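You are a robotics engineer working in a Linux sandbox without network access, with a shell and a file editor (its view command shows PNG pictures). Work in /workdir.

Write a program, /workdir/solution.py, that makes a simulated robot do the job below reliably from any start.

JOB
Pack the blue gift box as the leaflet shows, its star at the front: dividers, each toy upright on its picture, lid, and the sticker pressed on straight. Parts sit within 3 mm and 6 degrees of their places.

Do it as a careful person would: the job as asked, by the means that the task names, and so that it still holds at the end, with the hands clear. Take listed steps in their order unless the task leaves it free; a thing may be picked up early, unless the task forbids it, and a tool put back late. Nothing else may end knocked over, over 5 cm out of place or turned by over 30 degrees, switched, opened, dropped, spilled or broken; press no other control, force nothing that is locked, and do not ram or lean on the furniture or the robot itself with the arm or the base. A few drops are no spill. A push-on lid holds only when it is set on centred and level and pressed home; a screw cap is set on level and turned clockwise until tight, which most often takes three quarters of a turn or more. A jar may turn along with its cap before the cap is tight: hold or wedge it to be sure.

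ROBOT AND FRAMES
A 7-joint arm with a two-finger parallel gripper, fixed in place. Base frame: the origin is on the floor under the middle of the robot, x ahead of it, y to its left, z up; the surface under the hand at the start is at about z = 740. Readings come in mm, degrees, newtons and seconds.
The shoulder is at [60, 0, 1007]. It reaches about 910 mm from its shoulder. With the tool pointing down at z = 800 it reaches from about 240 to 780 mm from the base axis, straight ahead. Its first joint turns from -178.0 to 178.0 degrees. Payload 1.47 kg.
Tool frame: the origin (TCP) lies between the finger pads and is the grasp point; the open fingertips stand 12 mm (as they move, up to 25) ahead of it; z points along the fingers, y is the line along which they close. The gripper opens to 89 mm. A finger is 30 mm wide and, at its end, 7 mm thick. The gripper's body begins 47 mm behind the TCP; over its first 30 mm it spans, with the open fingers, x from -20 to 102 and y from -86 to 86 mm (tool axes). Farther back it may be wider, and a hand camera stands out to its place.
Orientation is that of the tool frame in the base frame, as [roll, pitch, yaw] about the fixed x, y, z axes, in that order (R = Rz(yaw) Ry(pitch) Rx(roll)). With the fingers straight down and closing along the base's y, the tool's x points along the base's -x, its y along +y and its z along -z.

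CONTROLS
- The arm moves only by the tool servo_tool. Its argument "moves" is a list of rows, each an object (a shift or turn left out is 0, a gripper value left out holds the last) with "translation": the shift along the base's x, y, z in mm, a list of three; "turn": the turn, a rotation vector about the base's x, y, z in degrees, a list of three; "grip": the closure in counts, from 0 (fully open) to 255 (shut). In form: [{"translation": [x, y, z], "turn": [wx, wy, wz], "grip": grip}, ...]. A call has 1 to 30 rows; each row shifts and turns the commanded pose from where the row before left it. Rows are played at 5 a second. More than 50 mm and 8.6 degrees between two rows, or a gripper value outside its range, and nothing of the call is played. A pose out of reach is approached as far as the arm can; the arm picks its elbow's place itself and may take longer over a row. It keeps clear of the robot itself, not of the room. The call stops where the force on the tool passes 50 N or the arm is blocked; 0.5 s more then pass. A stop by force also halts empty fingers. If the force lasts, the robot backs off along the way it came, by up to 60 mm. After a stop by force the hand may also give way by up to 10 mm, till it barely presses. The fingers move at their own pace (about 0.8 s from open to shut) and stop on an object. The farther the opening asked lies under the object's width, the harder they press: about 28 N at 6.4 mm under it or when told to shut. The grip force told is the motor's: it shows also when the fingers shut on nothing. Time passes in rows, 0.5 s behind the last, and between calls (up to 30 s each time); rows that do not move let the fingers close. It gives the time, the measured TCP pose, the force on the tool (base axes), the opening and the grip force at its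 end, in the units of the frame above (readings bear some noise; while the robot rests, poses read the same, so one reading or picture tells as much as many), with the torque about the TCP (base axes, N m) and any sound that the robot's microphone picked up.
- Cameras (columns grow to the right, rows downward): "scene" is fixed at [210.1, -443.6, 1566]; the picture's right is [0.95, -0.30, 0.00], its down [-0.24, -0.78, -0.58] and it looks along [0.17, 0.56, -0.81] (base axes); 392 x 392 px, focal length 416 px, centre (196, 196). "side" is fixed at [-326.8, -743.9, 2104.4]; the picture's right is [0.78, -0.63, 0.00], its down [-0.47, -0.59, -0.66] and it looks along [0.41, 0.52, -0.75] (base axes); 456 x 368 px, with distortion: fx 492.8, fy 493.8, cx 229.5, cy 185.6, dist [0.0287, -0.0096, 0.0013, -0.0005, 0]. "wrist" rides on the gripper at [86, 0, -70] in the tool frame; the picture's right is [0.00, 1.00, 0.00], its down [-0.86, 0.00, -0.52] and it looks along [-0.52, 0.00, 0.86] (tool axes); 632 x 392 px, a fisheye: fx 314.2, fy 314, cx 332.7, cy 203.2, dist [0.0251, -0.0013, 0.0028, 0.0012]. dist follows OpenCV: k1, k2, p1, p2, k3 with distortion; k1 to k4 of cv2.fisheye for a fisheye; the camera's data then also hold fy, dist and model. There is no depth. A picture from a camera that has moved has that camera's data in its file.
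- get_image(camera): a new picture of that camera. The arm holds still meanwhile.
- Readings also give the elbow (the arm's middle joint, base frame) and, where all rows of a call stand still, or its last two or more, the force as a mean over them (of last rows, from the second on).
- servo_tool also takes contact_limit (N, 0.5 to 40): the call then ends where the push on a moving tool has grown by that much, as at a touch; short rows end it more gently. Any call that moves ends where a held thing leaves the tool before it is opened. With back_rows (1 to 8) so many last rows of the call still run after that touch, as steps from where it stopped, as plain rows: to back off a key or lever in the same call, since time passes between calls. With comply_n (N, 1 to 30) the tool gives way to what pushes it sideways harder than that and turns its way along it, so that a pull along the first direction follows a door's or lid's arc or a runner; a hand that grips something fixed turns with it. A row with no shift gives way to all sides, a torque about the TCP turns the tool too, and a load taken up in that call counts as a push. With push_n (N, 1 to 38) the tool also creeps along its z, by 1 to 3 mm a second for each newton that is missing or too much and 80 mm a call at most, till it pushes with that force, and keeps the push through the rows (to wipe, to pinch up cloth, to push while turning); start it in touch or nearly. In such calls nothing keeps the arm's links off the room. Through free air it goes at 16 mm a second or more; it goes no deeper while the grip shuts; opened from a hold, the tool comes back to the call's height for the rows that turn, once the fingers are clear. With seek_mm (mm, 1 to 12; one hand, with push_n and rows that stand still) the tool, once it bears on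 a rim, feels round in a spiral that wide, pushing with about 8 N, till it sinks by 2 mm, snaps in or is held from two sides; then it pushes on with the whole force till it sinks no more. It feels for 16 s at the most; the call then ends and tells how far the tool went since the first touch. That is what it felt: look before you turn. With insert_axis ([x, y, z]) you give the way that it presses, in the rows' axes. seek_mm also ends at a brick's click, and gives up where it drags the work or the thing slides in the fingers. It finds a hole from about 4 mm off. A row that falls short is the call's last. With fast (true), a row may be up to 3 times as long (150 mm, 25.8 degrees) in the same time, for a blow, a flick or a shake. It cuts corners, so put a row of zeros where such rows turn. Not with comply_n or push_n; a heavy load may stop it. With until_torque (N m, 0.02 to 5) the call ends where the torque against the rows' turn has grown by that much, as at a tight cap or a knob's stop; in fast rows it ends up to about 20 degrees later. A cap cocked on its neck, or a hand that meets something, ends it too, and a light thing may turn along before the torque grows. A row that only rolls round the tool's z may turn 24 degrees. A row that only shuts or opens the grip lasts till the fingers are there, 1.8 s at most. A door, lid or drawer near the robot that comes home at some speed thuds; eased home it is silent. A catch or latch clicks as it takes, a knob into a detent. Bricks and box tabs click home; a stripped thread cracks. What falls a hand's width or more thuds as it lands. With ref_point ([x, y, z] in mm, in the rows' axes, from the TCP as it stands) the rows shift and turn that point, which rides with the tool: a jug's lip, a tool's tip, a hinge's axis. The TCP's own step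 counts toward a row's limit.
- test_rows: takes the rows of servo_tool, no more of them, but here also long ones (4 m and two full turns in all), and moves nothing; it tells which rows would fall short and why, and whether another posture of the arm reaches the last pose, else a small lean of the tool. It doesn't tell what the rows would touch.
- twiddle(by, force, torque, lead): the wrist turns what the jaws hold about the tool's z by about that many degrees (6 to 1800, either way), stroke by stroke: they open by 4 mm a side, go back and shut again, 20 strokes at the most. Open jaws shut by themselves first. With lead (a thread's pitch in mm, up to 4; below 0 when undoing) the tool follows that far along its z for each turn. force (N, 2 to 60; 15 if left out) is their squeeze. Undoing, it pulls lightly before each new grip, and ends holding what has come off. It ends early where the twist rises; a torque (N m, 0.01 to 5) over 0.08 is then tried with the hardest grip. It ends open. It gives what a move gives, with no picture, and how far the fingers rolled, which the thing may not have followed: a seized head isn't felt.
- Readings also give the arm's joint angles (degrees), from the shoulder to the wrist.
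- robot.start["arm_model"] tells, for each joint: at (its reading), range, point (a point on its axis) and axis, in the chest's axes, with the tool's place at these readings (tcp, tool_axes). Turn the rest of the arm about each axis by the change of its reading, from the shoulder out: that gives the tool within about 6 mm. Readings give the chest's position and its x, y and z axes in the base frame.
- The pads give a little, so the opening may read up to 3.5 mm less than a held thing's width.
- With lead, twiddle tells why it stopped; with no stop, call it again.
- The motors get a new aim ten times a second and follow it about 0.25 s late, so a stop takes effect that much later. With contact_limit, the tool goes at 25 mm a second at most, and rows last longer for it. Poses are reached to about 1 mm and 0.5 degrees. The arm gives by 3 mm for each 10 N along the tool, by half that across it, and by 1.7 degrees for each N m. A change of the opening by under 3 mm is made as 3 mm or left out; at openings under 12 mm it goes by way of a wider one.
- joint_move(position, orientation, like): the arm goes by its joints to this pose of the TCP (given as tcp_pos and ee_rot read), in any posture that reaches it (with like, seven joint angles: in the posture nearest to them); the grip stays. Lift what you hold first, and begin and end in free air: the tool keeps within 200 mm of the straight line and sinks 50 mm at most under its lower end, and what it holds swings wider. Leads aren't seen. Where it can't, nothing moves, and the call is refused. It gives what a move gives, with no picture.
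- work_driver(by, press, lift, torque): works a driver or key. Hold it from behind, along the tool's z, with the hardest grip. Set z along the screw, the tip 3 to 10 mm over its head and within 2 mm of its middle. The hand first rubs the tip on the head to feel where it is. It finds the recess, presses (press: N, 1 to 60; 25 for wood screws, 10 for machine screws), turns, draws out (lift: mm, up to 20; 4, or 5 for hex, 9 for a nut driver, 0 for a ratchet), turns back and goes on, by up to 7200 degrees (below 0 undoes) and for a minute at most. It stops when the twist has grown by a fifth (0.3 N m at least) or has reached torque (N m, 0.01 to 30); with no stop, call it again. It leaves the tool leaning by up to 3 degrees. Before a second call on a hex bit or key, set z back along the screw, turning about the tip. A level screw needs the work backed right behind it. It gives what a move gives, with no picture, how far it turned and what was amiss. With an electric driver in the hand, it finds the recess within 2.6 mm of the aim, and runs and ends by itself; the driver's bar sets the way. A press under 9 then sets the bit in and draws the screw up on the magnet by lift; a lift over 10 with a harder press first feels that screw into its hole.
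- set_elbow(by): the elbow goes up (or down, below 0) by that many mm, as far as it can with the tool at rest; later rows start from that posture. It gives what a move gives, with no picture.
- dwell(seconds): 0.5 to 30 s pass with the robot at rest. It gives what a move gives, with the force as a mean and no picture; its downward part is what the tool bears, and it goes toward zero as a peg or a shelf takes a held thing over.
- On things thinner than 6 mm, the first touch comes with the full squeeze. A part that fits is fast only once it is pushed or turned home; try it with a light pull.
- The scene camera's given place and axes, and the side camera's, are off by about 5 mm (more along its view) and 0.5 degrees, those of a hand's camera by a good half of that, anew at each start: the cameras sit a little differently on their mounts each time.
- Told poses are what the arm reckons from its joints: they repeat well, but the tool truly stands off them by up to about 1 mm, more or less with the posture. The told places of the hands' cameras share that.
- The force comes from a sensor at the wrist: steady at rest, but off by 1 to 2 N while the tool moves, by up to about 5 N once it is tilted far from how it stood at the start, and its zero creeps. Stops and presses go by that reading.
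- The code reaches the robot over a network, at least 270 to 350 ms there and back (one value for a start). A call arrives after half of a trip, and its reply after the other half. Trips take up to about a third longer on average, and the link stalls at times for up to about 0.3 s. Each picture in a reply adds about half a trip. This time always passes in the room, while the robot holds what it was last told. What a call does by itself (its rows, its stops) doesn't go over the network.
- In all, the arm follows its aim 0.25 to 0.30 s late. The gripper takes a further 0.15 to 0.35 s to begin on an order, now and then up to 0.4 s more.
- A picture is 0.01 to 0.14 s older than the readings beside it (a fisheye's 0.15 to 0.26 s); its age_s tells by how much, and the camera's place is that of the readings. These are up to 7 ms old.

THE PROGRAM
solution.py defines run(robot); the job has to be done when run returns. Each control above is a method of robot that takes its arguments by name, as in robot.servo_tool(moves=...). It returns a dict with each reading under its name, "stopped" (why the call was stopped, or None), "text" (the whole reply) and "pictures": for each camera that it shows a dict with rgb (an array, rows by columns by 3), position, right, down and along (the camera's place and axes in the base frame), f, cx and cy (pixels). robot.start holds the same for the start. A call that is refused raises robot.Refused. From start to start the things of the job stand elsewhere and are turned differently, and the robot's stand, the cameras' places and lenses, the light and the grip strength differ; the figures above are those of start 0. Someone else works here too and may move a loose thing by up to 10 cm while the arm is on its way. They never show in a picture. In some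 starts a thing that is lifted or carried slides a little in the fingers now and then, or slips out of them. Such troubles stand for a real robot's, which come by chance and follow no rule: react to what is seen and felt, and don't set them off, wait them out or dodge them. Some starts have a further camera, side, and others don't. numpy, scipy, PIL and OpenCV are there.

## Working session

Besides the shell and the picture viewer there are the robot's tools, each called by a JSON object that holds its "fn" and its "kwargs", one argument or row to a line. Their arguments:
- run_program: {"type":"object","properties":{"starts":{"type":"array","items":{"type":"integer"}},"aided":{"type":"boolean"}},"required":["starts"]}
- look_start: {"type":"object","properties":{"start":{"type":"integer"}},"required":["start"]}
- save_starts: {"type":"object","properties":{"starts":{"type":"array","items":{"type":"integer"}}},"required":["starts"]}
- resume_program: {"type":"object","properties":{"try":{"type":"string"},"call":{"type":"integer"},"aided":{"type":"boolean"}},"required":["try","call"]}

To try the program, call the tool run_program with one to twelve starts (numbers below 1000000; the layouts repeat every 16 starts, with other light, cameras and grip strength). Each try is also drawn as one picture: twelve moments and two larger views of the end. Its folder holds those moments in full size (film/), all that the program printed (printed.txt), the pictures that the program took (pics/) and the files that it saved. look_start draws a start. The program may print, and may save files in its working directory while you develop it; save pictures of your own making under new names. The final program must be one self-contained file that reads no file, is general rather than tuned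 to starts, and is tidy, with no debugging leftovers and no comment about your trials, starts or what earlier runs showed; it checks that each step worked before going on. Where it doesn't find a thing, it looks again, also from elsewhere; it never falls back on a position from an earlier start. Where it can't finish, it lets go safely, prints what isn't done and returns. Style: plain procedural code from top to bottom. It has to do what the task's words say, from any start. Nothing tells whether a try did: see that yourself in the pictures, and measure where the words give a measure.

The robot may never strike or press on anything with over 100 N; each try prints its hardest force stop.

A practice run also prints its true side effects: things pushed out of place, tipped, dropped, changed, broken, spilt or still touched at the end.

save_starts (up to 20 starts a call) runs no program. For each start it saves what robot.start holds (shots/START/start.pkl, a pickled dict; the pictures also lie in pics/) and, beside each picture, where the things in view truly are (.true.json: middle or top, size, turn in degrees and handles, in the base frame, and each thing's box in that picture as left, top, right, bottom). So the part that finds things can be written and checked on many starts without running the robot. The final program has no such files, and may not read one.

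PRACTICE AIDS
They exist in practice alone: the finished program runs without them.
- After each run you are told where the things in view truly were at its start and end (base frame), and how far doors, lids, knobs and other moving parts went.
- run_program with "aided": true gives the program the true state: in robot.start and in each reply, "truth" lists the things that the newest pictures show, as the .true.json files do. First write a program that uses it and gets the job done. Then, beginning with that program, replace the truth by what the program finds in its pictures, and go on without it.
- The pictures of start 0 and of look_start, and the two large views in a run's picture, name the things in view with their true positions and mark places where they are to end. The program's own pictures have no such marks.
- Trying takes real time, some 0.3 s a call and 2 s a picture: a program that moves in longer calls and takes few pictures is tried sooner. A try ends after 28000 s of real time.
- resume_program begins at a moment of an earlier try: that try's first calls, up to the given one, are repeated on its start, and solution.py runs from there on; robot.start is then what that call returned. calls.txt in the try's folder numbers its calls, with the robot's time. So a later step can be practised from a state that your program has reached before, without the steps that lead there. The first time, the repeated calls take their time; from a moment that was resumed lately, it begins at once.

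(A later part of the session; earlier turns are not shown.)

```bash
cd /workdir; cut -c1-150 runs/004_start0/printed.txt | grep -v '^stopped' | head -85; python3 -c "
import pickle,cv2,numpy as np,glob
d='runs/004_start0/'
def g(n): return pickle.load(open(d+n+'.pkl','rb'))['pictures']['wrist']['rgb'][:,:,::-1]
O=[g(f'box{k}') for k in range(8)]+[g('fing128'),g('fing224'),g('fing255')]; O+=[O[0]*0]
cv2.imwrite('v/obj.png',np.vstack([np.hstack(O[i*3:i*3+3]) for i in range(4)]))
"
```

```text
a 6.6 [481.1, -229.7, 950.6] [179.7, 0.4, 0.0] F [0.2, -0.4, 0.2] T [0.05, 0.0, 0.0] w 88.8 0.1 q [-2.0, 3.3, -27.0, 116.2, 1.3, 61.1, -29.6] 
zero 7.8 [480.5, -229.6, 950.3] [179.7, 0.2, 0.1] F [-0.2, -0.3, -0.2] T [0.05, -0.03, 0.0] w 88.8 0.0 q [-2.0, 3.1, -27.0, 116.5, 1.2, 60.8, -29.6] 
zero 8.9 [480.6, -229.6, 950.3] [179.7, 0.2, 0.1] F [-0.5, -0.1, -0.1] T [0.01, -0.07, 0.0] w 88.8 0.1 q [-2.0, 3.1, -27.0, 116.5, 1.2, 60.8, -29.6] 
zero 10.0 [480.6, -229.6, 950.3] [179.7, 0.2, 0.1] F [-0.3, -0.1, -0.2] T [0.02, -0.04, 0.0] w 88.8 0.1 q [-2.0, 3.1, -27.0, 116.5, 1.2, 60.8, -29.6] 
d0.3 11.2 [481.8, -228.8, 951.2] [179.7, 0.2, 0.1] F [-0.1, 0.0, -0.2] T [0.01, -0.02, 0.0] w 88.8 0.2 q [-1.9, 3.2, -26.9, 116.2, 1.3, 61.0, -29.5] 
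d0.3 12.3 [481.7, -228.9, 951.2] [179.7, 0.2, 0.1] F [-0.2, -0.2, 0.0] T [0.03, -0.02, 0.0] w 88.8 0.0 q [-1.9, 3.2, -26.9, 116.2, 1.3, 61.0, -29.5] 
d0.3 13.5 [481.7, -228.9, 951.2] [179.7, 0.2, 0.1] F [-0.1, -0.2, 0.1] T [0.03, -0.01, 0.0] w 88.8 0.0 q [-1.9, 3.2, -26.9, 116.2, 1.3, 61.0, -29.5] 
d0.3 14.8 [482.1, -227.8, 952.2] [179.7, 0.2, 0.1] F [0.1, -0.1, 0.0] T [0.02, 0.01, -0.01] w 88.8 0.1 q [-1.8, 3.1, -26.8, 116.1, 1.2, 61.1, -29.3] 
d-0.3 15.9 [481.7, -229.0, 951.0] [179.7, 0.2, 0.1] F [0.1, 0.0, 0.1] T [0.01, 0.01, -0.01] w 88.8 0.0 q [-1.9, 3.3, -26.9, 116.2, 1.3, 61.0, -29.5] 
d-0.3 17.0 [481.8, -228.9, 951.1] [179.7, 0.2, 0.1] F [-0.1, 0.0, 0.2] T [0.02, -0.01, 0.0] w 88.8 0.0 q [-1.9, 3.2, -26.9, 116.2, 1.3, 61.0, -29.5] 
d-0.3 18.2 [481.8, -228.8, 951.1] [179.7, 0.2, 0.1] F [-0.1, -0.1, 0.1] T [0.02, -0.02, -0.01] w 88.8 0.0 q [-1.9, 3.2, -26.9, 116.2, 1.3, 61.0, -29.5
d-0.3 19.3 [480.5, -229.6, 950.0] [179.7, 0.2, 0.1] F [-0.2, 0.0, 0.0] T [0.01, -0.04, 0.0] w 88.8 0.1 q [-2.0, 3.1, -27.0, 116.5, 1.2, 60.8, -29.6] 
d1 20.4 [482.1, -228.3, 951.6] [179.7, 0.2, 0.1] F [0.1, 0.1, 0.1] T [-0.01, 0.02, 0.0] w 88.8 0.0 q [-1.9, 3.2, -26.9, 116.2, 1.3, 61.0, -29.4] 
d1 21.5 [483.3, -227.3, 952.6] [179.7, 0.2, 0.1] F [-0.3, 0.0, 0.2] T [0.01, -0.05, -0.01] w 88.8 0.1 q [-1.8, 3.3, -26.8, 115.9, 1.3, 61.2, -29.3] 
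d-1 22.7 [481.8, -228.3, 951.3] [179.7, 0.2, 0.1] F [-0.3, -0.1, 0.1] T [0.02, -0.05, 0.0] w 88.8 0.1 q [-1.9, 3.2, -26.8, 116.2, 1.3, 61.0, -29.4] 
d-1 23.8 [480.8, -229.1, 950.1] [179.7, 0.2, 0.1] F [-0.1, -0.3, 0.0] T [0.04, -0.01, 0.0] w 88.8 0.1 q [-2.0, 3.1, -26.9, 116.5, 1.2, 60.8, -29.5] 
d5 25.0 [485.6, -223.8, 956.0] [179.7, 0.2, 0.0] F [0.0, -0.2, 0.0] T [0.03, 0.0, -0.01] w 88.8 0.0 q [-1.6, 3.2, -26.5, 115.4, 1.2, 61.8, -28.7] 
d-5 26.1 [481.0, -228.8, 950.9] [179.8, 0.2, 0.1] F [0.0, 0.0, 0.1] T [0.0, 0.01, -0.01] w 88.8 0.0 q [-2.0, 3.1, -26.8, 116.4, 1.2, 60.9, -29.5] 
d5 27.2 [486.0, -223.6, 955.3] [179.7, 0.3, 0.1] F [-0.1, 0.0, 0.1] T [0.0, -0.02, 0.0] w 88.8 0.2 q [-1.6, 3.3, -26.4, 115.4, 1.2, 61.7, -28.7] 
d-5 28.4 [481.2, -229.4, 950.5] [179.8, 0.2, 0.1] F [0.0, 0.0, 0.1] T [-0.01, 0.0, 0.0] w 88.8 0.1 q [-2.1, 3.2, -26.8, 116.4, 1.3, 60.9, -29.6] 
t0.2 29.5 [481.2, -229.1, 950.4] [179.9, 0.7, 0.1] F [-0.1, 0.2, -0.1] T [-0.02, 0.0, -0.01] w 88.8 0.1 q [-2.1, 3.6, -26.8, 115.8, 1.3, 61.6, -29.6] 
t0.2 30.6 [481.3, -229.5, 950.6] [-179.6, 0.5, 0.6] F [-0.1, 0.0, 0.3] T [0.0, -0.01, -0.01] w 88.8 0.0 q [-2.3, 3.7, -26.8, 115.7, 1.9, 61.7, -30.6] 
t0.2 31.8 [481.4, -229.4, 950.6] [-179.5, 1.0, 0.6] F [-0.2, 0.0, 0.0] T [0.0, -0.03, 0.0] w 88.8 0.1 q [-2.3, 4.1, -26.8, 115.1, 2.0, 62.3, -30.7] 
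t-0.2 32.9 [481.0, -229.2, 950.6] [-179.6, 0.6, 0.6] F [0.0, 0.0, 0.1] T [0.01, 0.01, -0.01] w 88.8 0.1 q [-2.3, 3.7, -26.8, 115.7, 1.9, 61.7, -30.6] 
t-0.2 34.1 [481.2, -229.1, 950.6] [179.9, 0.7, 0.1] F [0.1, 0.1, 0.3] T [0.0, 0.01, 0.0] w 88.8 0.1 q [-2.1, 3.6, -26.8, 115.9, 1.3, 61.5, -29.6] 
t-0.2 35.2 [481.0, -229.1, 950.7] [179.7, 0.2, 0.1] F [0.1, -0.1, 0.3] T [0.02, 0.02, 0.0] w 88.8 0.0 q [-2.1, 3.1, -26.8, 116.4, 1.2, 60.8, -29.5] 
go 37.0 [479.9, -230.8, 790.4] [-179.8, 0.0, 0.1] F [-0.2, 0.3, 0.0] T [-0.03, -0.03, -0.01] w 88.8 0.1 q [-3.7, 19.9, -25.2, 125.9, 14.3, 37.0, -39.2
go 38.2 [480.5, -229.6, 789.3] [-179.8, -0.1, 0.1] F [0.0, 0.1, 0.1] T [-0.01, 0.0, 0.0] w 88.8 0.1 q [-3.7, 19.9, -25.1, 126.0, 14.3, 36.7, -39.1] 
go 39.3 [480.5, -229.5, 790.4] [179.7, 0.1, -0.4] F [-0.2, 0.1, 0.1] T [0.0, -0.02, 0.0] w 88.8 0.0 q [-3.1, 19.8, -25.5, 126.1, 13.7, 36.6, -37.9] 
g0 41.6 [479.5, -230.4, 772.4] [179.7, 0.1, 0.1] F [0.3, -0.1, 0.0] T [0.02, 0.04, -0.01] w 88.8 0.1 q [-4.3, 22.2, -24.1, 126.3, 15.5, 34.2, -39.8] 
touch 45.0 [479.4, -230.6, 752.2] [-179.9, 0.0, 0.1] F [-0.6, 0.3, 1.0] T [-0.01, -0.06, -0.01] w 88.8 0.8 q [-5.9, 25.1, -22.2, 126.1, 18.0, 31.8, -4
time_s: 45.0
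tcp_pos: [479.4, -230.6, 752.2]
ee_rot: [-179.9, 0.0, 0.1]
contact_force: [-0.6, 0.3, 1.0]
wrist_torque: [-0.01, -0.06, -0.01]
width: 88.8
grasp_force: 0.8
joint angles: [-5.9, 25.1, -22.2, 126.1, 18.0, 31.8, -41.8]
elbow: [224.9, -37.0, 1252.0]
joints allow a turn about the tool's z of: [250.0, -190.0]
chest position: [0.0, -0.0, 1007.1]
chest axes: [[1.0, 0.0, 0.0], [0.0, 1.0, 0.0], [0.0, 0.0, 1.0]]
dw 46.4 [479.3, -230.7, 752.3] [-179.8, 0.0, 0.1] F [-0.2, 0.2, 0.8] T [0.0, -0.03, -0.01] w 88.8 0.4 q [-6.0, 25.1, -22.2, 126.1, 18.0, 31.8, -41.9] 
g64 50.6 [480.2, -230.4, 773.0] [179.7, 0.0, -0.4] F [-0.1, -0.1, 0.1] T [0.02, 0.0, 0.0] w 66.8 0.0 q [-4.5, 22.2, -23.9, 126.3, 15.3, 34.1, -39.2] 
touch 53.3 [480.3, -230.3, 759.6] [-179.9, 0.0, 0.0] F [-0.2, 0.2, 0.9] T [0.01, 0.0, 0.0] w 66.8 0.1 q [-5.8, 24.1, -22.5, 126.0, 17.0, 32.7, -40.9] 
dw 54.6 [480.3, -230.3, 759.6] [-179.9, 0.0, 0.0] F [-0.2, 0.3, 0.8] T [-0.01, 0.0, -0.01] w 66.8 0.0 q [-5.8, 24.1, -22.5, 126.0, 17.0, 32.7, -40.9] 
g128 58.9 [480.7, -230.2, 772.1] [179.6, 0.0, 0.0] F [0.1, -0.1, 0.2] T [0.02, 0.01, 0.0] w 44.1 0.0 q [-4.9, 22.2, -23.5, 126.2, 15.1, 34.0, -39.3] 
touch 61.0 [479.9, -230.3, 763.7] [179.7, 0.1, 0.0] F [-0.1, 0.0, 0.5] T [0.04, -0.01, 0.0] w 44.1 0.3 q [-5.4, 23.4, -22.8, 126.3, 15.9, 32.9, -40.0]
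dw 62.4 [479.9, -230.3, 763.8] [179.7, 0.0, 0.0] F [-0.1, -0.2, 0.1] T [0.05, -0.01, 0.0] w 44.1 0.1 q [-5.4, 23.3, -22.8, 126.3, 15.8, 32.9, -39.9] 
g160 66.8 [480.8, -230.3, 772.6] [-179.9, -0.1, 0.0] F [0.0, 0.0, 0.3] T [0.01, -0.01, 0.0] w 32.8 0.2 q [-5.5, 22.1, -23.0, 126.1, 15.4, 34.3, -39.8]
touch 68.9 [480.0, -230.1, 764.9] [-179.9, 0.0, 0.0] F [-0.2, 0.2, 0.8] T [0.02, 0.0, 0.0] w 32.8 0.1 q [-6.0, 23.2, -22.4, 126.2, 16.1, 33.3, -40.3] 
dw 70.3 [479.9, -230.2, 764.9] [-179.9, -0.1, 0.0] F [-0.1, 0.1, 0.3] T [0.0, 0.0, -0.01] w 32.8 0.1 q [-6.0, 23.2, -22.4, 126.2, 16.2, 33.3, -40.3] 
g192 74.2 [480.0, -230.3, 771.6] [-179.8, -0.4, -0.1] F [-0.1, 0.0, 0.0] T [0.0, -0.01, -0.01] w 22.1 0.0 q [-6.0, 22.0, -22.6, 126.4, 15.7, 33.9, -40
touch 76.2 [480.0, -229.6, 765.4] [-179.8, -0.3, 0.0] F [-0.5, 0.1, 0.8] T [0.03, -0.07, 0.0] w 22.1 0.1 q [-6.3, 22.9, -22.1, 126.4, 16.2, 33.1, -40.
dw 77.6 [480.0, -229.7, 765.4] [-179.6, 0.1, 0.0] F [-0.3, -0.2, 0.2] T [0.03, -0.05, 0.0] w 22.1 0.1 q [-6.3, 23.1, -22.2, 126.0, 16.0, 33.7, -40.2] 
g224 81.4 [480.4, -230.5, 772.1] [179.9, 0.2, -0.1] F [-0.3, -0.3, 0.3] T [0.04, -0.05, 0.0] w 10.7 0.0 q [-5.7, 22.2, -22.7, 126.0, 14.7, 34.3, -39.0
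touch 83.4 [480.4, -230.0, 765.4] [179.9, 0.2, 0.0] F [-0.2, -0.2, 0.6] T [0.04, -0.03, 0.0] w 10.7 0.0 q [-6.1, 23.1, -22.2, 126.1, 15.3, 33.4, -39.5
dw 84.8 [480.3, -230.1, 765.4] [179.9, 0.2, 0.0] F [-0.2, 0.2, 0.2] T [0.0, -0.03, 0.0] w 10.7 0.1 q [-6.1, 23.1, -22.2, 126.1, 15.3, 33.4, -39.5] 
g240 89.5 [479.8, -230.5, 772.4] [179.9, 0.2, 0.0] F [-0.2, -0.3, -0.3] T [0.04, -0.03, 0.0] w 6.1 0.0 q [-5.9, 22.1, -22.6, 126.1, 14.4, 34.4, -38.9]
touch 91.5 [479.7, -230.1, 765.1] [179.9, 0.2, 0.0] F [0.0, 0.2, 0.7] T [-0.01, -0.01, 0.01] w 6.1 0.1 q [-6.3, 23.1, -22.0, 126.2, 15.2, 33.4, -39.5]
dw 92.9 [479.6, -230.2, 765.1] [179.9, 0.2, 0.0] F [0.1, -0.1, 0.2] T [0.02, 0.02, 0.0] w 6.1 0.0 q [-6.3, 23.1, -22.0, 126.2, 15.1, 33.4, -39.4] 
g255 96.5 [480.3, -230.2, 772.4] [179.9, 0.3, 0.0] F [-0.1, -0.1, -0.1] T [0.01, -0.02, -0.01] w 0.0 22.4 q [-6.0, 22.1, -22.4, 126.0, 14.2, 34.5, -38
touch 98.6 [480.4, -229.6, 764.4] [179.9, 0.3, 0.0] F [0.2, -0.2, 0.3] T [0.04, 0.04, 0.0] w 0.0 22.2 q [-6.5, 23.2, -21.8, 126.0, 15.0, 33.4, -39.3] 
dw 100.0 [480.5, -229.7, 764.4] [179.9, 0.3, 0.0] F [0.1, 0.0, 0.0] T [0.02, 0.01, 0.0] w 0.0 22.2 q [-6.5, 23.2, -21.8, 126.0, 15.0, 33.4, -39.3] 
box0 110.4 [494.2, 147.3, 860.6] [179.9, -21.2, 134.7] F [-0.4, -0.1, -0.2] T [0.02, -0.05, -0.02] w 88.8 0.1 q [17.3, 14.3, -6.8, 117.0, 21.7, 62.8, 
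box1 114.9 [465.1, 176.5, 861.9] [-179.7, 4.0, 135.2] F [0.1, -0.1, 0.3] T [0.03, 0.02, -0.01] w 88.8 0.0 q [26.3, 2.7, -1.4, 132.9, -5.5, 43.5, -106.
box2 121.1 [464.4, 147.3, 860.7] [-179.9, -21.4, 44.8] F [0.4, -0.2, -0.2] T [0.03, 0.05, 0.02] w 88.8 0.1 q [22.2, -6.5, -2.8, 150.4, 28.2, 18.8, -50
box3 125.8 [492.2, 176.8, 862.2] [-179.8, 4.2, 45.0] F [-0.3, -0.2, 0.0] T [0.02, -0.04, 0.0] w 88.8 0.0 q [18.2, 10.0, 4.8, 122.2, -2.8, 51.8, -20.3]
box4 131.9 [463.9, 178.0, 860.5] [179.7, -21.1, -44.9] F [0.4, -0.2, 0.3] T [0.03, 0.07, -0.01] w 88.8 0.1 q [20.2, 1.7, 11.0, 136.2, -32.3, 41.8, 100
box5 136.5 [491.8, 149.5, 860.7] [-179.9, 3.9, -44.8] F [-0.4, -0.1, -0.1] T [0.01, -0.07, -0.01] w 88.8 0.0 q [14.1, 7.1, 3.7, 126.9, 4.1, 47.8, 59.8
box6 142.7 [493.9, 178.8, 861.3] [-180.0, -20.9, -134.9] F [-0.7, -0.1, 0.0] T [0.0, -0.12, 0.01] w 88.8 0.0 q [30.0, 22.1, -5.0, 104.3, -5.3, 73.4, 1
box7 147.3 [465.9, 150.2, 861.0] [179.9, 3.9, -135.1] F [0.1, 0.1, -0.3] T [-0.02, 0.0, -0.01] w 88.8 0.1 q [26.4, -0.2, -6.8, 137.1, 2.8, 39.6, 152.7
```

View /workdir/v/obj.png

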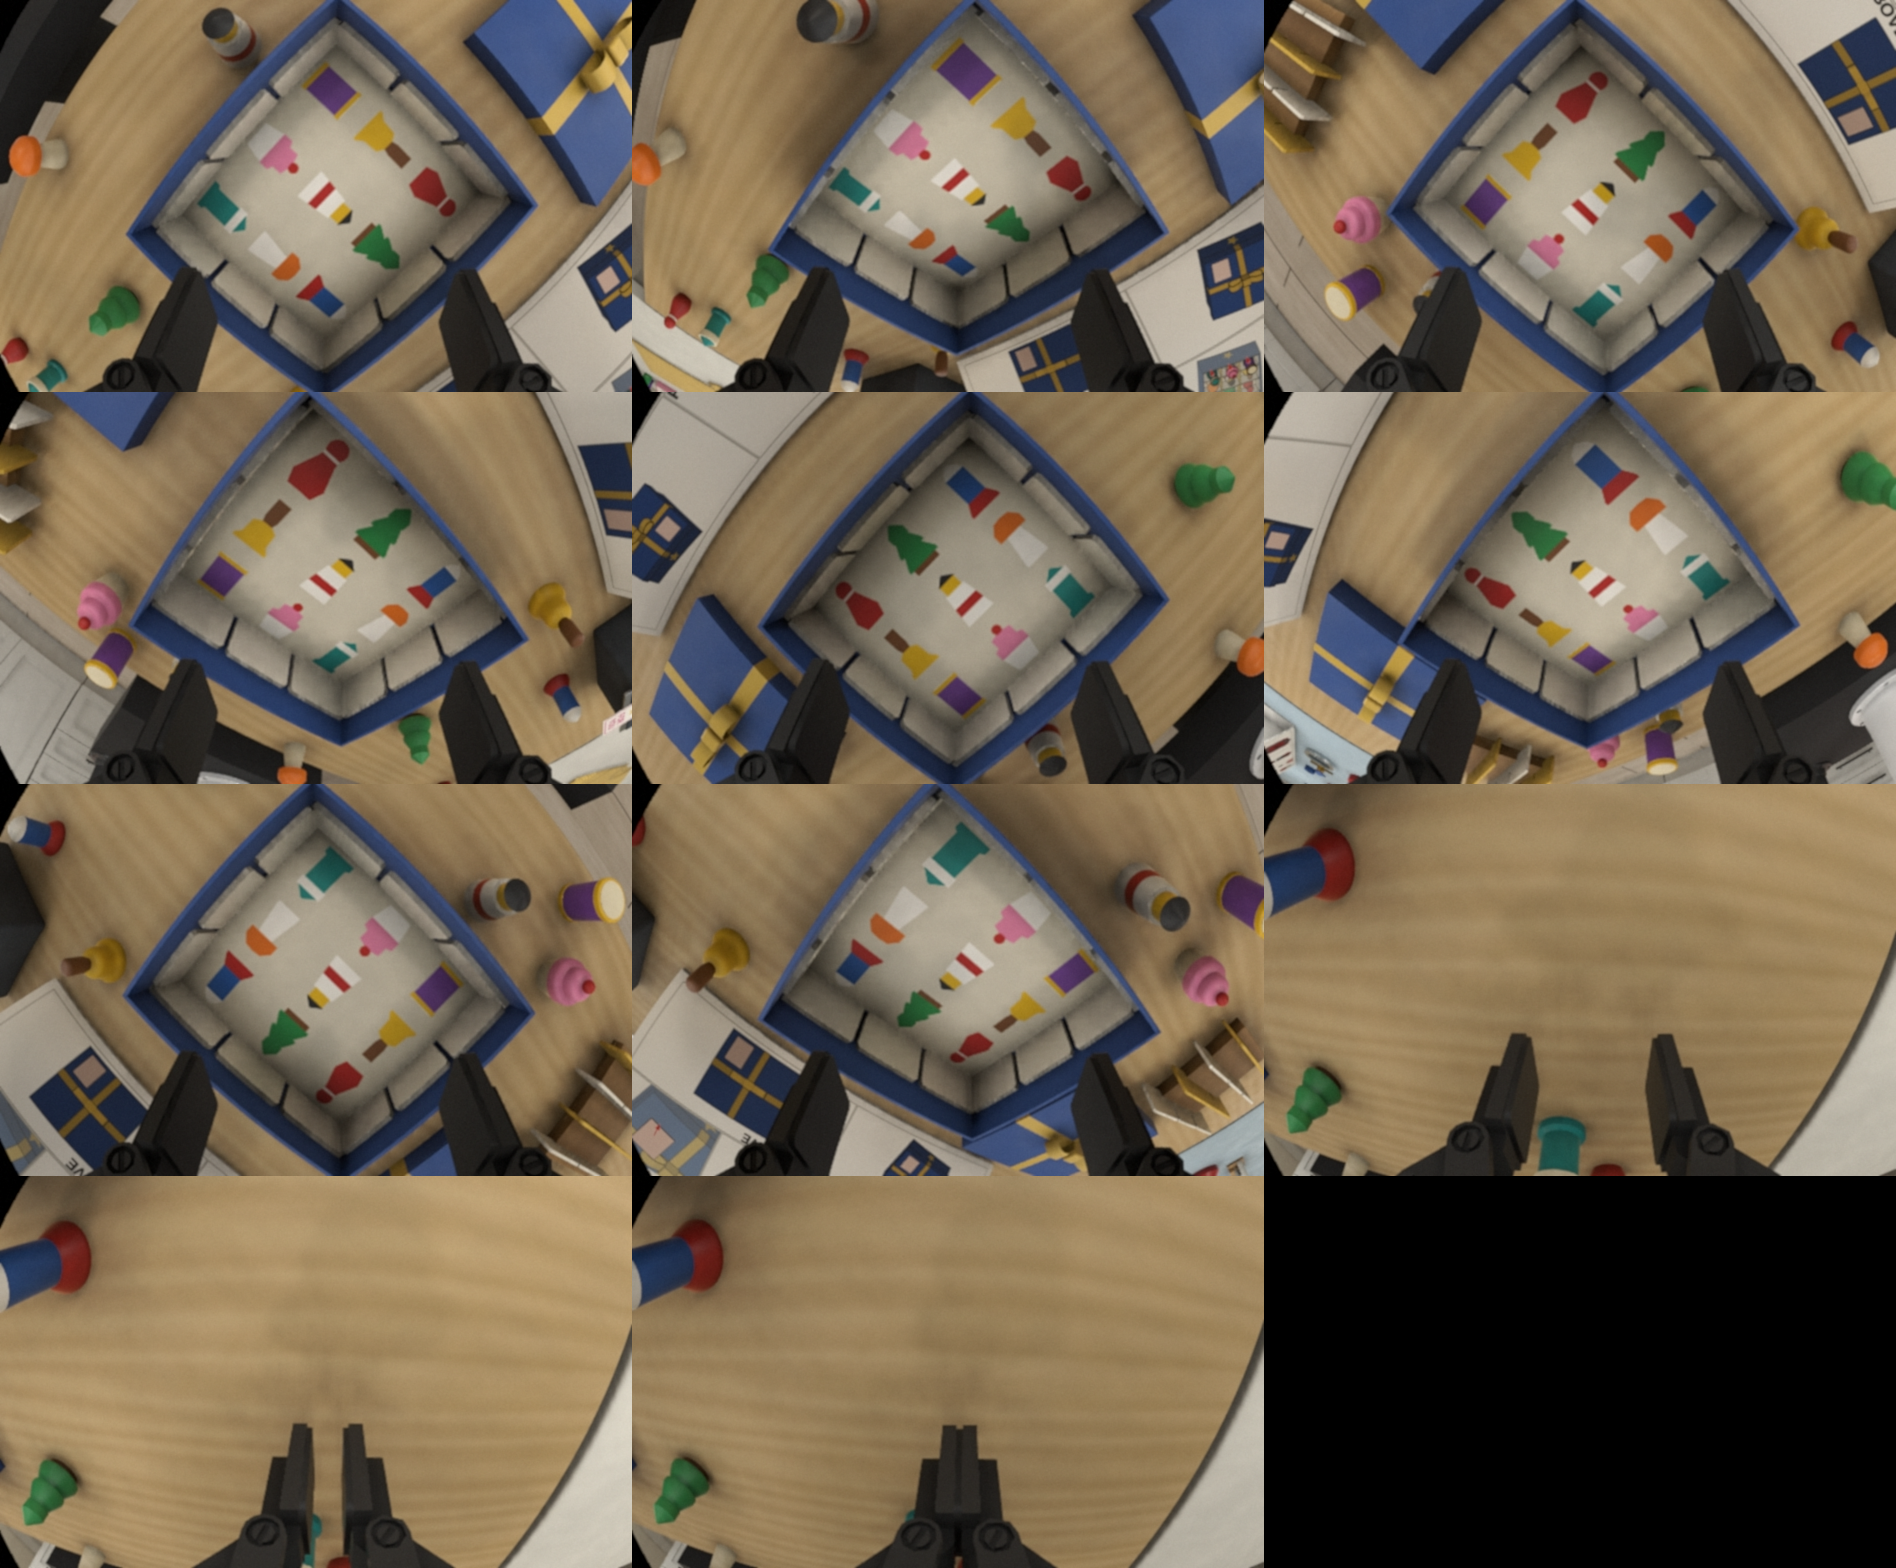

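```bash
mkdir -p /workdir/dev; cd /workdir/dev; cat > vis.py <<'E'
import numpy as np, cv2, pickle
from scipy.spatial.transform import Rotation as Rot
from scipy.optimize import least_squares
np.set_printoptions(precision=2, suppress=True, linewidth=200)
def Rz(a): return Rot.from_euler('z', a, degrees=True).as_matrix()
def load(f, cam='wrist'):
    r = pickle.load(open(f, 'rb'))
    v = dict(r['pictures'][cam]); v['rec'] = r
    return v
def frame(v, m):
    A = np.array([v['right'], v['down'], v['along']], float).T
    u, _, w = np.linalg.svd(A); A = u @ w
    c = np.array(v['position'], float)
    if m is None: return c, A
    return c + A @ m[:3], A @ Rot.from_rotvec(m[3:6], degrees=True).as_matrix()
def project(v, P, m=None):
    c, A = frame(v, m)
    q = (np.asarray(P, float) - c) @ A
    k = v.get('dist')
    if v.get('model') == 'fisheye':
        r = np.hypot(q[..., 0], q[..., 1]) + 1e-9
        t = np.arctan2(r, q[..., 2]); t2 = t * t
        s = t * (1 + t2 * (k[0] + t2 * (k[1] + t2 * (k[2] + t2 * k[3])))) / r
        x, y = q[..., 0] * s, q[..., 1] * s
    else:
        x, y = q[..., 0] / q[..., 2], q[..., 1] / q[..., 2]
        if k is not None:
            r2 = x * x + y * y
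            s = 1 + r2 * (k[0] + r2 * (k[1] + r2 * k[4]))
            x, y = x * s + 2 * k[2] * x * y + k[3] * (r2 + 2 * x * x), y * s + k[2] * (r2 + 2 * y * y) + 2 * k[3] * x * y
    return np.stack([v['cx'] - .5 + v['f'] * x, v['cy'] - .5 + v.get('fy', v['f']) * y], -1)
def rays(v, uv, m=None):
    c, A = frame(v, m); uv = np.asarray(uv, float)
    x = (uv[..., 0] + .5 - v['cx']) / v['f']; y = (uv[..., 1] + .5 - v['cy']) / v.get('fy', v['f'])
    k = v['dist']; td = np.hypot(x, y) + 1e-9; t = td.copy()
    for _ in range(8):
        t2 = t * t; t = td / (1 + t2 * (k[0] + t2 * (k[1] + t2 * (k[2] + t2 * k[3]))))
    d = np.stack([x / td * np.sin(t), y / td * np.sin(t), np.cos(t)], -1)
    return c, d @ A.T
def sample(img, uv):
    uv = uv.astype(np.float32); sh = uv.shape[:-1]
    uv = uv.reshape(-1, sh[-1], 2) if len(sh) > 1 else uv.reshape(1, -1, 2)
    o = cv2.remap(img, uv[..., 0], uv[..., 1], cv2.INTER_CUBIC, borderMode=cv2.BORDER_CONSTANT)
    return o.reshape(sh + img.shape[2:])
def rectify(v, o, ex, ey, xr, yr, res, m=None):
    xs = np.arange(xr[0], xr[1] + 1e-6, 1 / res); ys = np.arange(yr[1], yr[0] - 1e-6, -1 / res)
    X, Y = np.meshgrid(xs, ys)
    P = np.array(o) + X[..., None] * np.array(ex) + Y[..., None] * np.array(ey)
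    return sample(v['rgb'], project(v, P, m))
def grid(im, xr, yr, res, step=10):
    im = np.ascontiguousarray(im).copy(); ov = im.copy()
    for x in range(int(np.ceil(xr[0] / step)) * step, int(xr[1]) + 1, step):
        u = int(round((x - xr[0]) * res)); cv2.line(ov, (u, 0), (u, im.shape[0]), (0, 255, 255), 1); cv2.putText(im, str(x), (u + 2, 12), 0, .4, (255, 255, 255), 1);cv2.putText(ov, str(x), (u + 2, 12), 0, .4, (255, 255, 255), 1)
    for y in range(int(np.ceil(yr[0] / step)) * step, int(yr[1]) + 1, step):
        u = int(round((yr[1] - y) * res)); cv2.line(ov, (0, u), (im.shape[1], u), (0, 255, 255), 1); cv2.putText(im, str(y), (2, u - 2), 0, .4, (255, 255, 255), 1);cv2.putText(ov, str(y), (2, u - 2), 0, .4, (255, 255, 255), 1)
    return cv2.addWeighted(im, .7, ov, .3, 0)
def save(f, im): cv2.imwrite('/workdir/v/' + f + '.png', np.ascontiguousarray(im[:, :, ::-1]) if im.ndim == 3 else im)
E
cat > cal0.py <<'E'
from vis import *
V = [load(f'../runs/004_start0/box{k}.pkl') for k in range(8)] + [load(f'../runs/003_start0/obj{k}.pkl') for k in (0,1,2)]
# photometric consistency on the floor picture + rim edges
for v in V:
    f = v['rgb'].astype(np.float32)
    v['blue'] = cv2.GaussianBlur(f[..., 2] - f[..., 0], (0, 0), .6)
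    v['g'] = cv2.GaussianBlur(np.log(f + 10), (0, 0), 1.0)
def rim(hx, hy, z):
    P, N = [], []
    for s in (-1, 1):
        for t in np.linspace(-.93, .93, 25):
            P.append([t * hx, s * hy, z]); N.append([0, s, 0])
            P.append([s * hx, t * hy, z]); N.append([s, 0, 0])
    return np.array(P), np.array(N, float)
P0, N0 = rim(88, 79, 62)
x = np.array([479, 163, 740, -89] + [0] * 6 + [0, 3.0], float)
gx, gy = np.meshgrid(np.arange(-62, 62, 1.), np.arange(-58, 58, 1.))
for it, L in enumerate([12, 6, 3, 2, 2]):
    obs = []
    for v in V:
        R = Rz(x[3]); P = P0 @ R.T + x[:3]; N = N0 @ R.T
        c, A = frame(v, x[4:10])
        vis_ = ((c - P) * N).sum(1) < -3
        uv = project(v, P, x[4:10]); T = np.cross([0, 0, 1], N)
        t = project(v, P + T, x[4:10]) - uv; n = np.stack([t[:, 1], -t[:, 0]], 1); n /= np.linalg.norm(n, axis=1)[:, None]
        n *= np.sign(((project(v, P + N, x[4:10]) - uv) * n).sum(1))[:, None]
        s = np.arange(-L - 1, L + 1.01, .25)
        pr = sample(v['blue'], uv[:, None] + s[None, :, None] * n[:, None])
        g = pr[:, :-8] - pr[:, 8:]; ss = s[4:-4]
        k = g.argmax(1); gm = g.max(1)
        w = np.clip(g - .6 * gm[:, None], 0, None) * (abs(ss[None] - ss[k][:, None]) < 2.5); off = (w * ss).sum(1) / (w.sum(1) + 1e-6)
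        ok = vis_ & (gm > 35) & (uv[:, 0] > 5) & (uv[:, 0] < 626) & (uv[:, 1] > 5) & (uv[:, 1] < 386) & (sample(v['blue'], uv + n * (off[:, None] + 4)) < -25)
        obs.append((ok, (uv + off[:, None] * n)[ok], n[ok]))
    def res(x):
        out = []; R = Rz(x[3])
        for v, (ok, q, n) in zip(V, obs):
            out.append(((project(v, P0[ok] @ R.T + x[:3], x[4:10]) - q) * n).sum(1) + x[10])
        if it >= 2:
            F = np.stack([gx, gy, gx * 0 + x[11]], -1) @ R.T + x[:3]
            I = np.array([sample(v['g'], project(v, F, x[4:10])) for v in (V[0], V[2], V[4], V[6], V[8])])
            C = I[..., 0] - I[..., 1], I[..., 2] - I[..., 1]
            for c in C:
                c = c - c.mean((1, 2), keepdims=True); out.append(((c - c.mean(0)) * 3).ravel())
        else: out.append([x[11] - 3])
        return np.concatenate(out)
    sc = np.array([1, 1, 1, .3, 1, 1, 1, .3, .3, .3, 1, 1])
    def jac(x): return np.stack([(res(x + e * .1 * sc) - res(x - e * .1 * sc)) / (.2 * sc[i]) for i, e in enumerate(np.eye(12))], 1)
    s = least_squares(res, x, jac, loss='soft_l1', f_scale=.5, max_nfev=10); x = s.x
    ne = sum(o[0].sum() for o in obs)
    print(x, ne, np.std(s.fun[:ne]), np.median(abs(s.fun[:ne])))
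np.save('cal0.npy', x)
i = 0
for o in obs:
    k = o[0].sum(); print(k, np.mean(s.fun[i:i + k]).round(2), np.std(s.fun[i:i + k]).round(2)); i += k
R = Rz(x[3])
I = [rectify(v, x[:3] + [0, 0, x[11]], R[:, 0], R[:, 1], (-85, 85), (-76, 76), 7, x[4:10]) for v in (V[0], V[2], V[4], V[6], V[8])]
save('t', grid(np.median(I, 0).astype(np.uint8), (-85, 85), (-76, 76), 7))
E
python3 cal0.py
```

```text
[478.82 162.97 740.91 -89.03   0.17  -0.16   0.92   0.91   0.39  -0.14   1.24   3.  ] 808 0.9549453859241038 0.7113877080937491
[478.54 162.7  740.12 -89.19   2.06  -2.88   4.04   0.33  -0.13  -0.08   0.08   3.  ] 805 0.33639535296432527 0.21543839579047427
[478.47 162.73 739.83 -89.23   2.13  -2.91   4.21   0.36  -0.09  -0.03   0.12   2.99] 823 0.399990909525752 0.26568191852942374
[478.47 162.73 739.83 -89.23   2.14  -2.91   4.21   0.36  -0.09  -0.03   0.12   2.99] 823 0.38573285858631173 0.2607060650993162
[478.47 162.73 739.83 -89.23   2.14  -2.91   4.21   0.36  -0.09  -0.03   0.12   2.99] 823 0.38561185907471546 0.26067015115377346
80 0.05 0.4
87 0.1 0.19
82 0.29 0.25
64 0.35 0.58
80 0.08 0.24
84 -0.26 0.27
82 -0.22 0.14
51 -0.07 0.34
83 -0.24 0.33
55 -0.23 0.46
75 0.17 0.24
```

View /workdir/v/t.png

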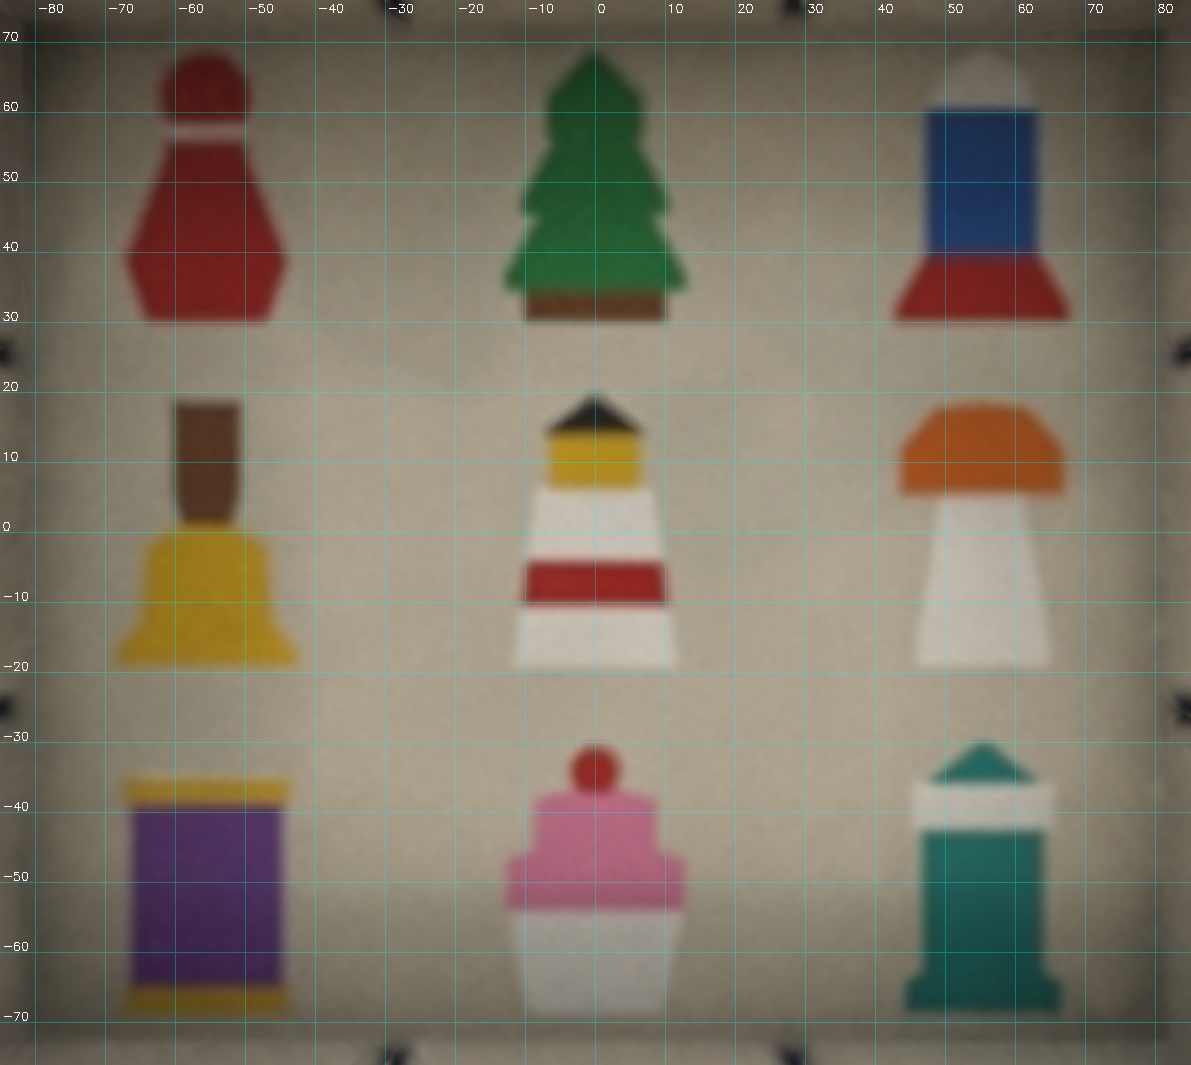

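```bash
cd /workdir/dev; cat > m1.py <<'E'
from vis import *
x = np.load('cal0.npy'); m = x[4:10]
out = []
for n in ('fing128', 'fing255'):
    v = load(f'../runs/004_start0/{n}.pkl'); p, R = v['rec']['p'], v['rec']['R']
    im = rectify(v, p + R @ [15, 0, 0], R[:, 1], -R[:, 2], (-50, 50), (-35, 45), 7, m)
    im = (255 * (im / 255.) ** .5).astype(np.uint8)
    out.append(grid(im, (-50, 50), (-35, 45), 7))
    A = np.array([v['right'], v['down'], v['along']]).T
    print(R.T @ (v['position'] - p), R.T @ A)
top = np.hstack(out)
R = Rz(x[3])
v = load('../runs/003_start0/obj1.pkl')
a = grid(rectify(v, x[:3] + R @ [0, 73, 0], R[:, 0], R[:, 2], (-100, 100), (-5, 65), 7, m), (-100, 100), (-5, 65), 7)
v = load('../runs/004_start0/box3.pkl')
b = grid(rectify(v, x[:3] + R @ [0, -73, 0], R[:, 0], R[:, 2], (-100, 100), (-5, 65), 7, m), (-100, 100), (-5, 65), 7)
ab = np.vstack([a, b]); ab = (255 * (ab / 255.) ** .6).astype(np.uint8)
save('t', np.vstack([top[:, :1401], ab]))
E
python3 m1.py
```

```text
[ 86.12   0.88 -70.15] [[ 0.   -0.86 -0.52]
 [ 1.    0.   -0.  ]
 [ 0.   -0.52  0.86]]
[ 85.87   0.53 -70.16] [[ 0.   -0.86 -0.52]
 [ 1.    0.    0.  ]
 [-0.   -0.52  0.86]]
```

View /workdir/v/t.png

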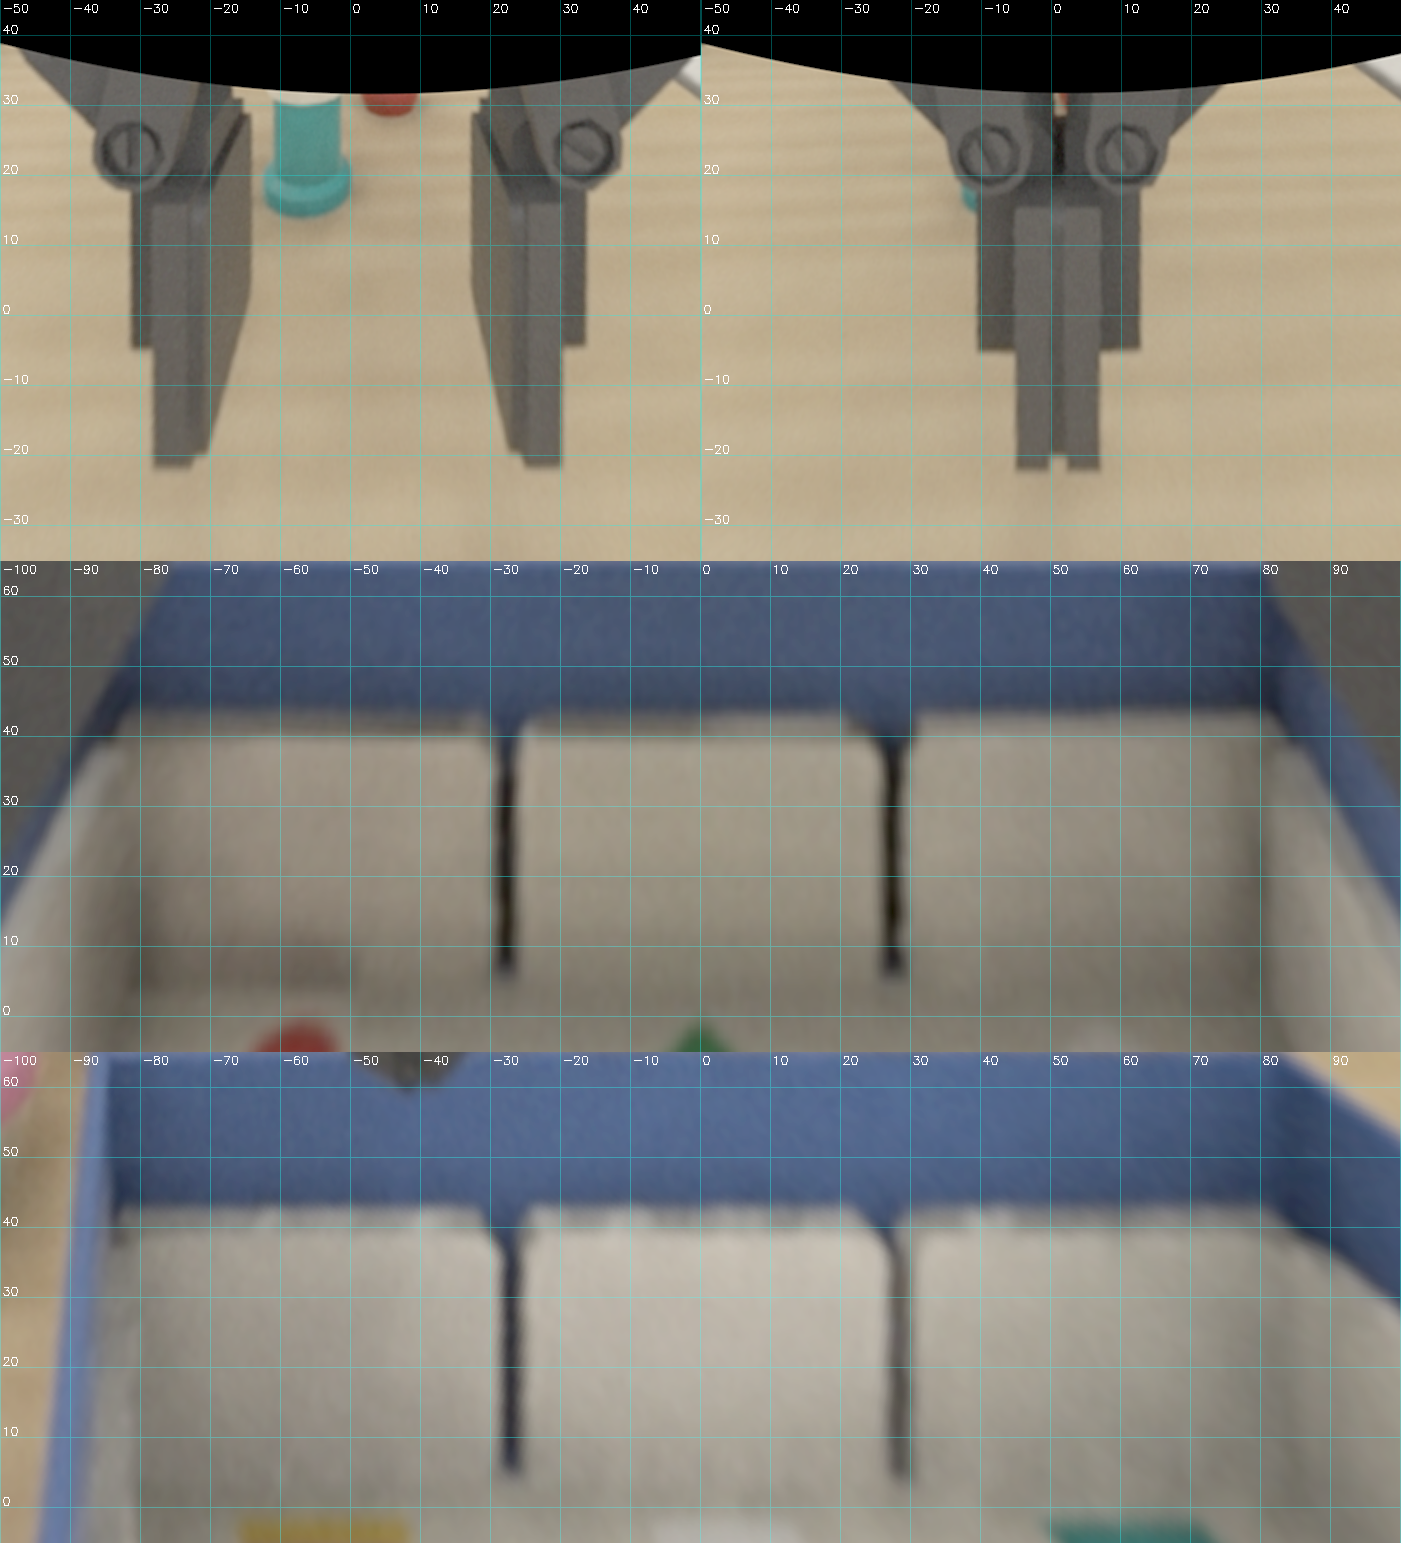

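```bash
cd /workdir/dev; cat > m2.py <<'E'
from vis import *
x = np.load('cal0.npy'); m = x[4:10]
def G(im, g=.7): return (255 * (im / 255.) ** g).astype(np.uint8)
o = np.array([547, 405, 740.]); R = Rz(-90)
v = load('../runs/003_start0/obj6.pkl')
a = grid(G(rectify(v, o + [0, 0, 22], R[:, 0], R[:, 1], (-100, 100), (-95, 95), 4, m)), (-100, 100), (-95, 95), 4)
v = load('../runs/003_start0/obj7.pkl')
b = grid(G(rectify(v, o + [0, 0, 22], R[:, 0], R[:, 1], (-100, 100), (-95, 95), 4, m)), (-100, 100), (-95, 95), 4)
top = np.hstack([a, b])
v = load('../runs/003_start0/obj6.pkl')
a = grid(G(rectify(v, o + [0, 0, 45], R[:, 0], R[:, 1], (-50, 50), (-30, 30), 8, m)), (-50, 50), (-30, 30), 8)
v = load('../runs/003_start0/obj7.pkl')
b = grid(G(rectify(v, o + [0, 0, 45], R[:, 0], R[:, 1], (-50, 50), (-30, 30), 8, m)), (-50, 50), (-30, 30), 8)
mid = np.hstack([a, b])
v = load('../runs/003_start0/obj3.pkl'); R = Rz(-77)
a = grid(G(rectify(v, np.array([323, 444, 745]) - 1.5 * R[:, 1], R[:, 0], R[:, 2], (-100, 100), (-10, 45), 4, m)), (-100, 100), (-10, 45), 4)
b = grid(G(rectify(v, np.array([356, 451, 745]) - 1.5 * R[:, 1], R[:, 0], R[:, 2], (-100, 100), (-10, 45), 4, m)), (-100, 100), (-10, 45), 4)
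save('t', np.vstack([top, mid, np.hstack([a, b])]))
o = np.array([610, -116, 815.5]); R = Rz(-96)
I = []
for k in (8, 9, 10):
    v = load(f'../runs/003_start0/obj{k}.pkl')
    I.append(grid(G(rectify(v, o, R[:, 0], R[:, 1], (-60, 60), (-40, 110), 5, m),1), (-60, 60), (-40, 110), 5))
save('t2', np.hstack(I))
E
python3 m2.py
```

```text
(no output)
```

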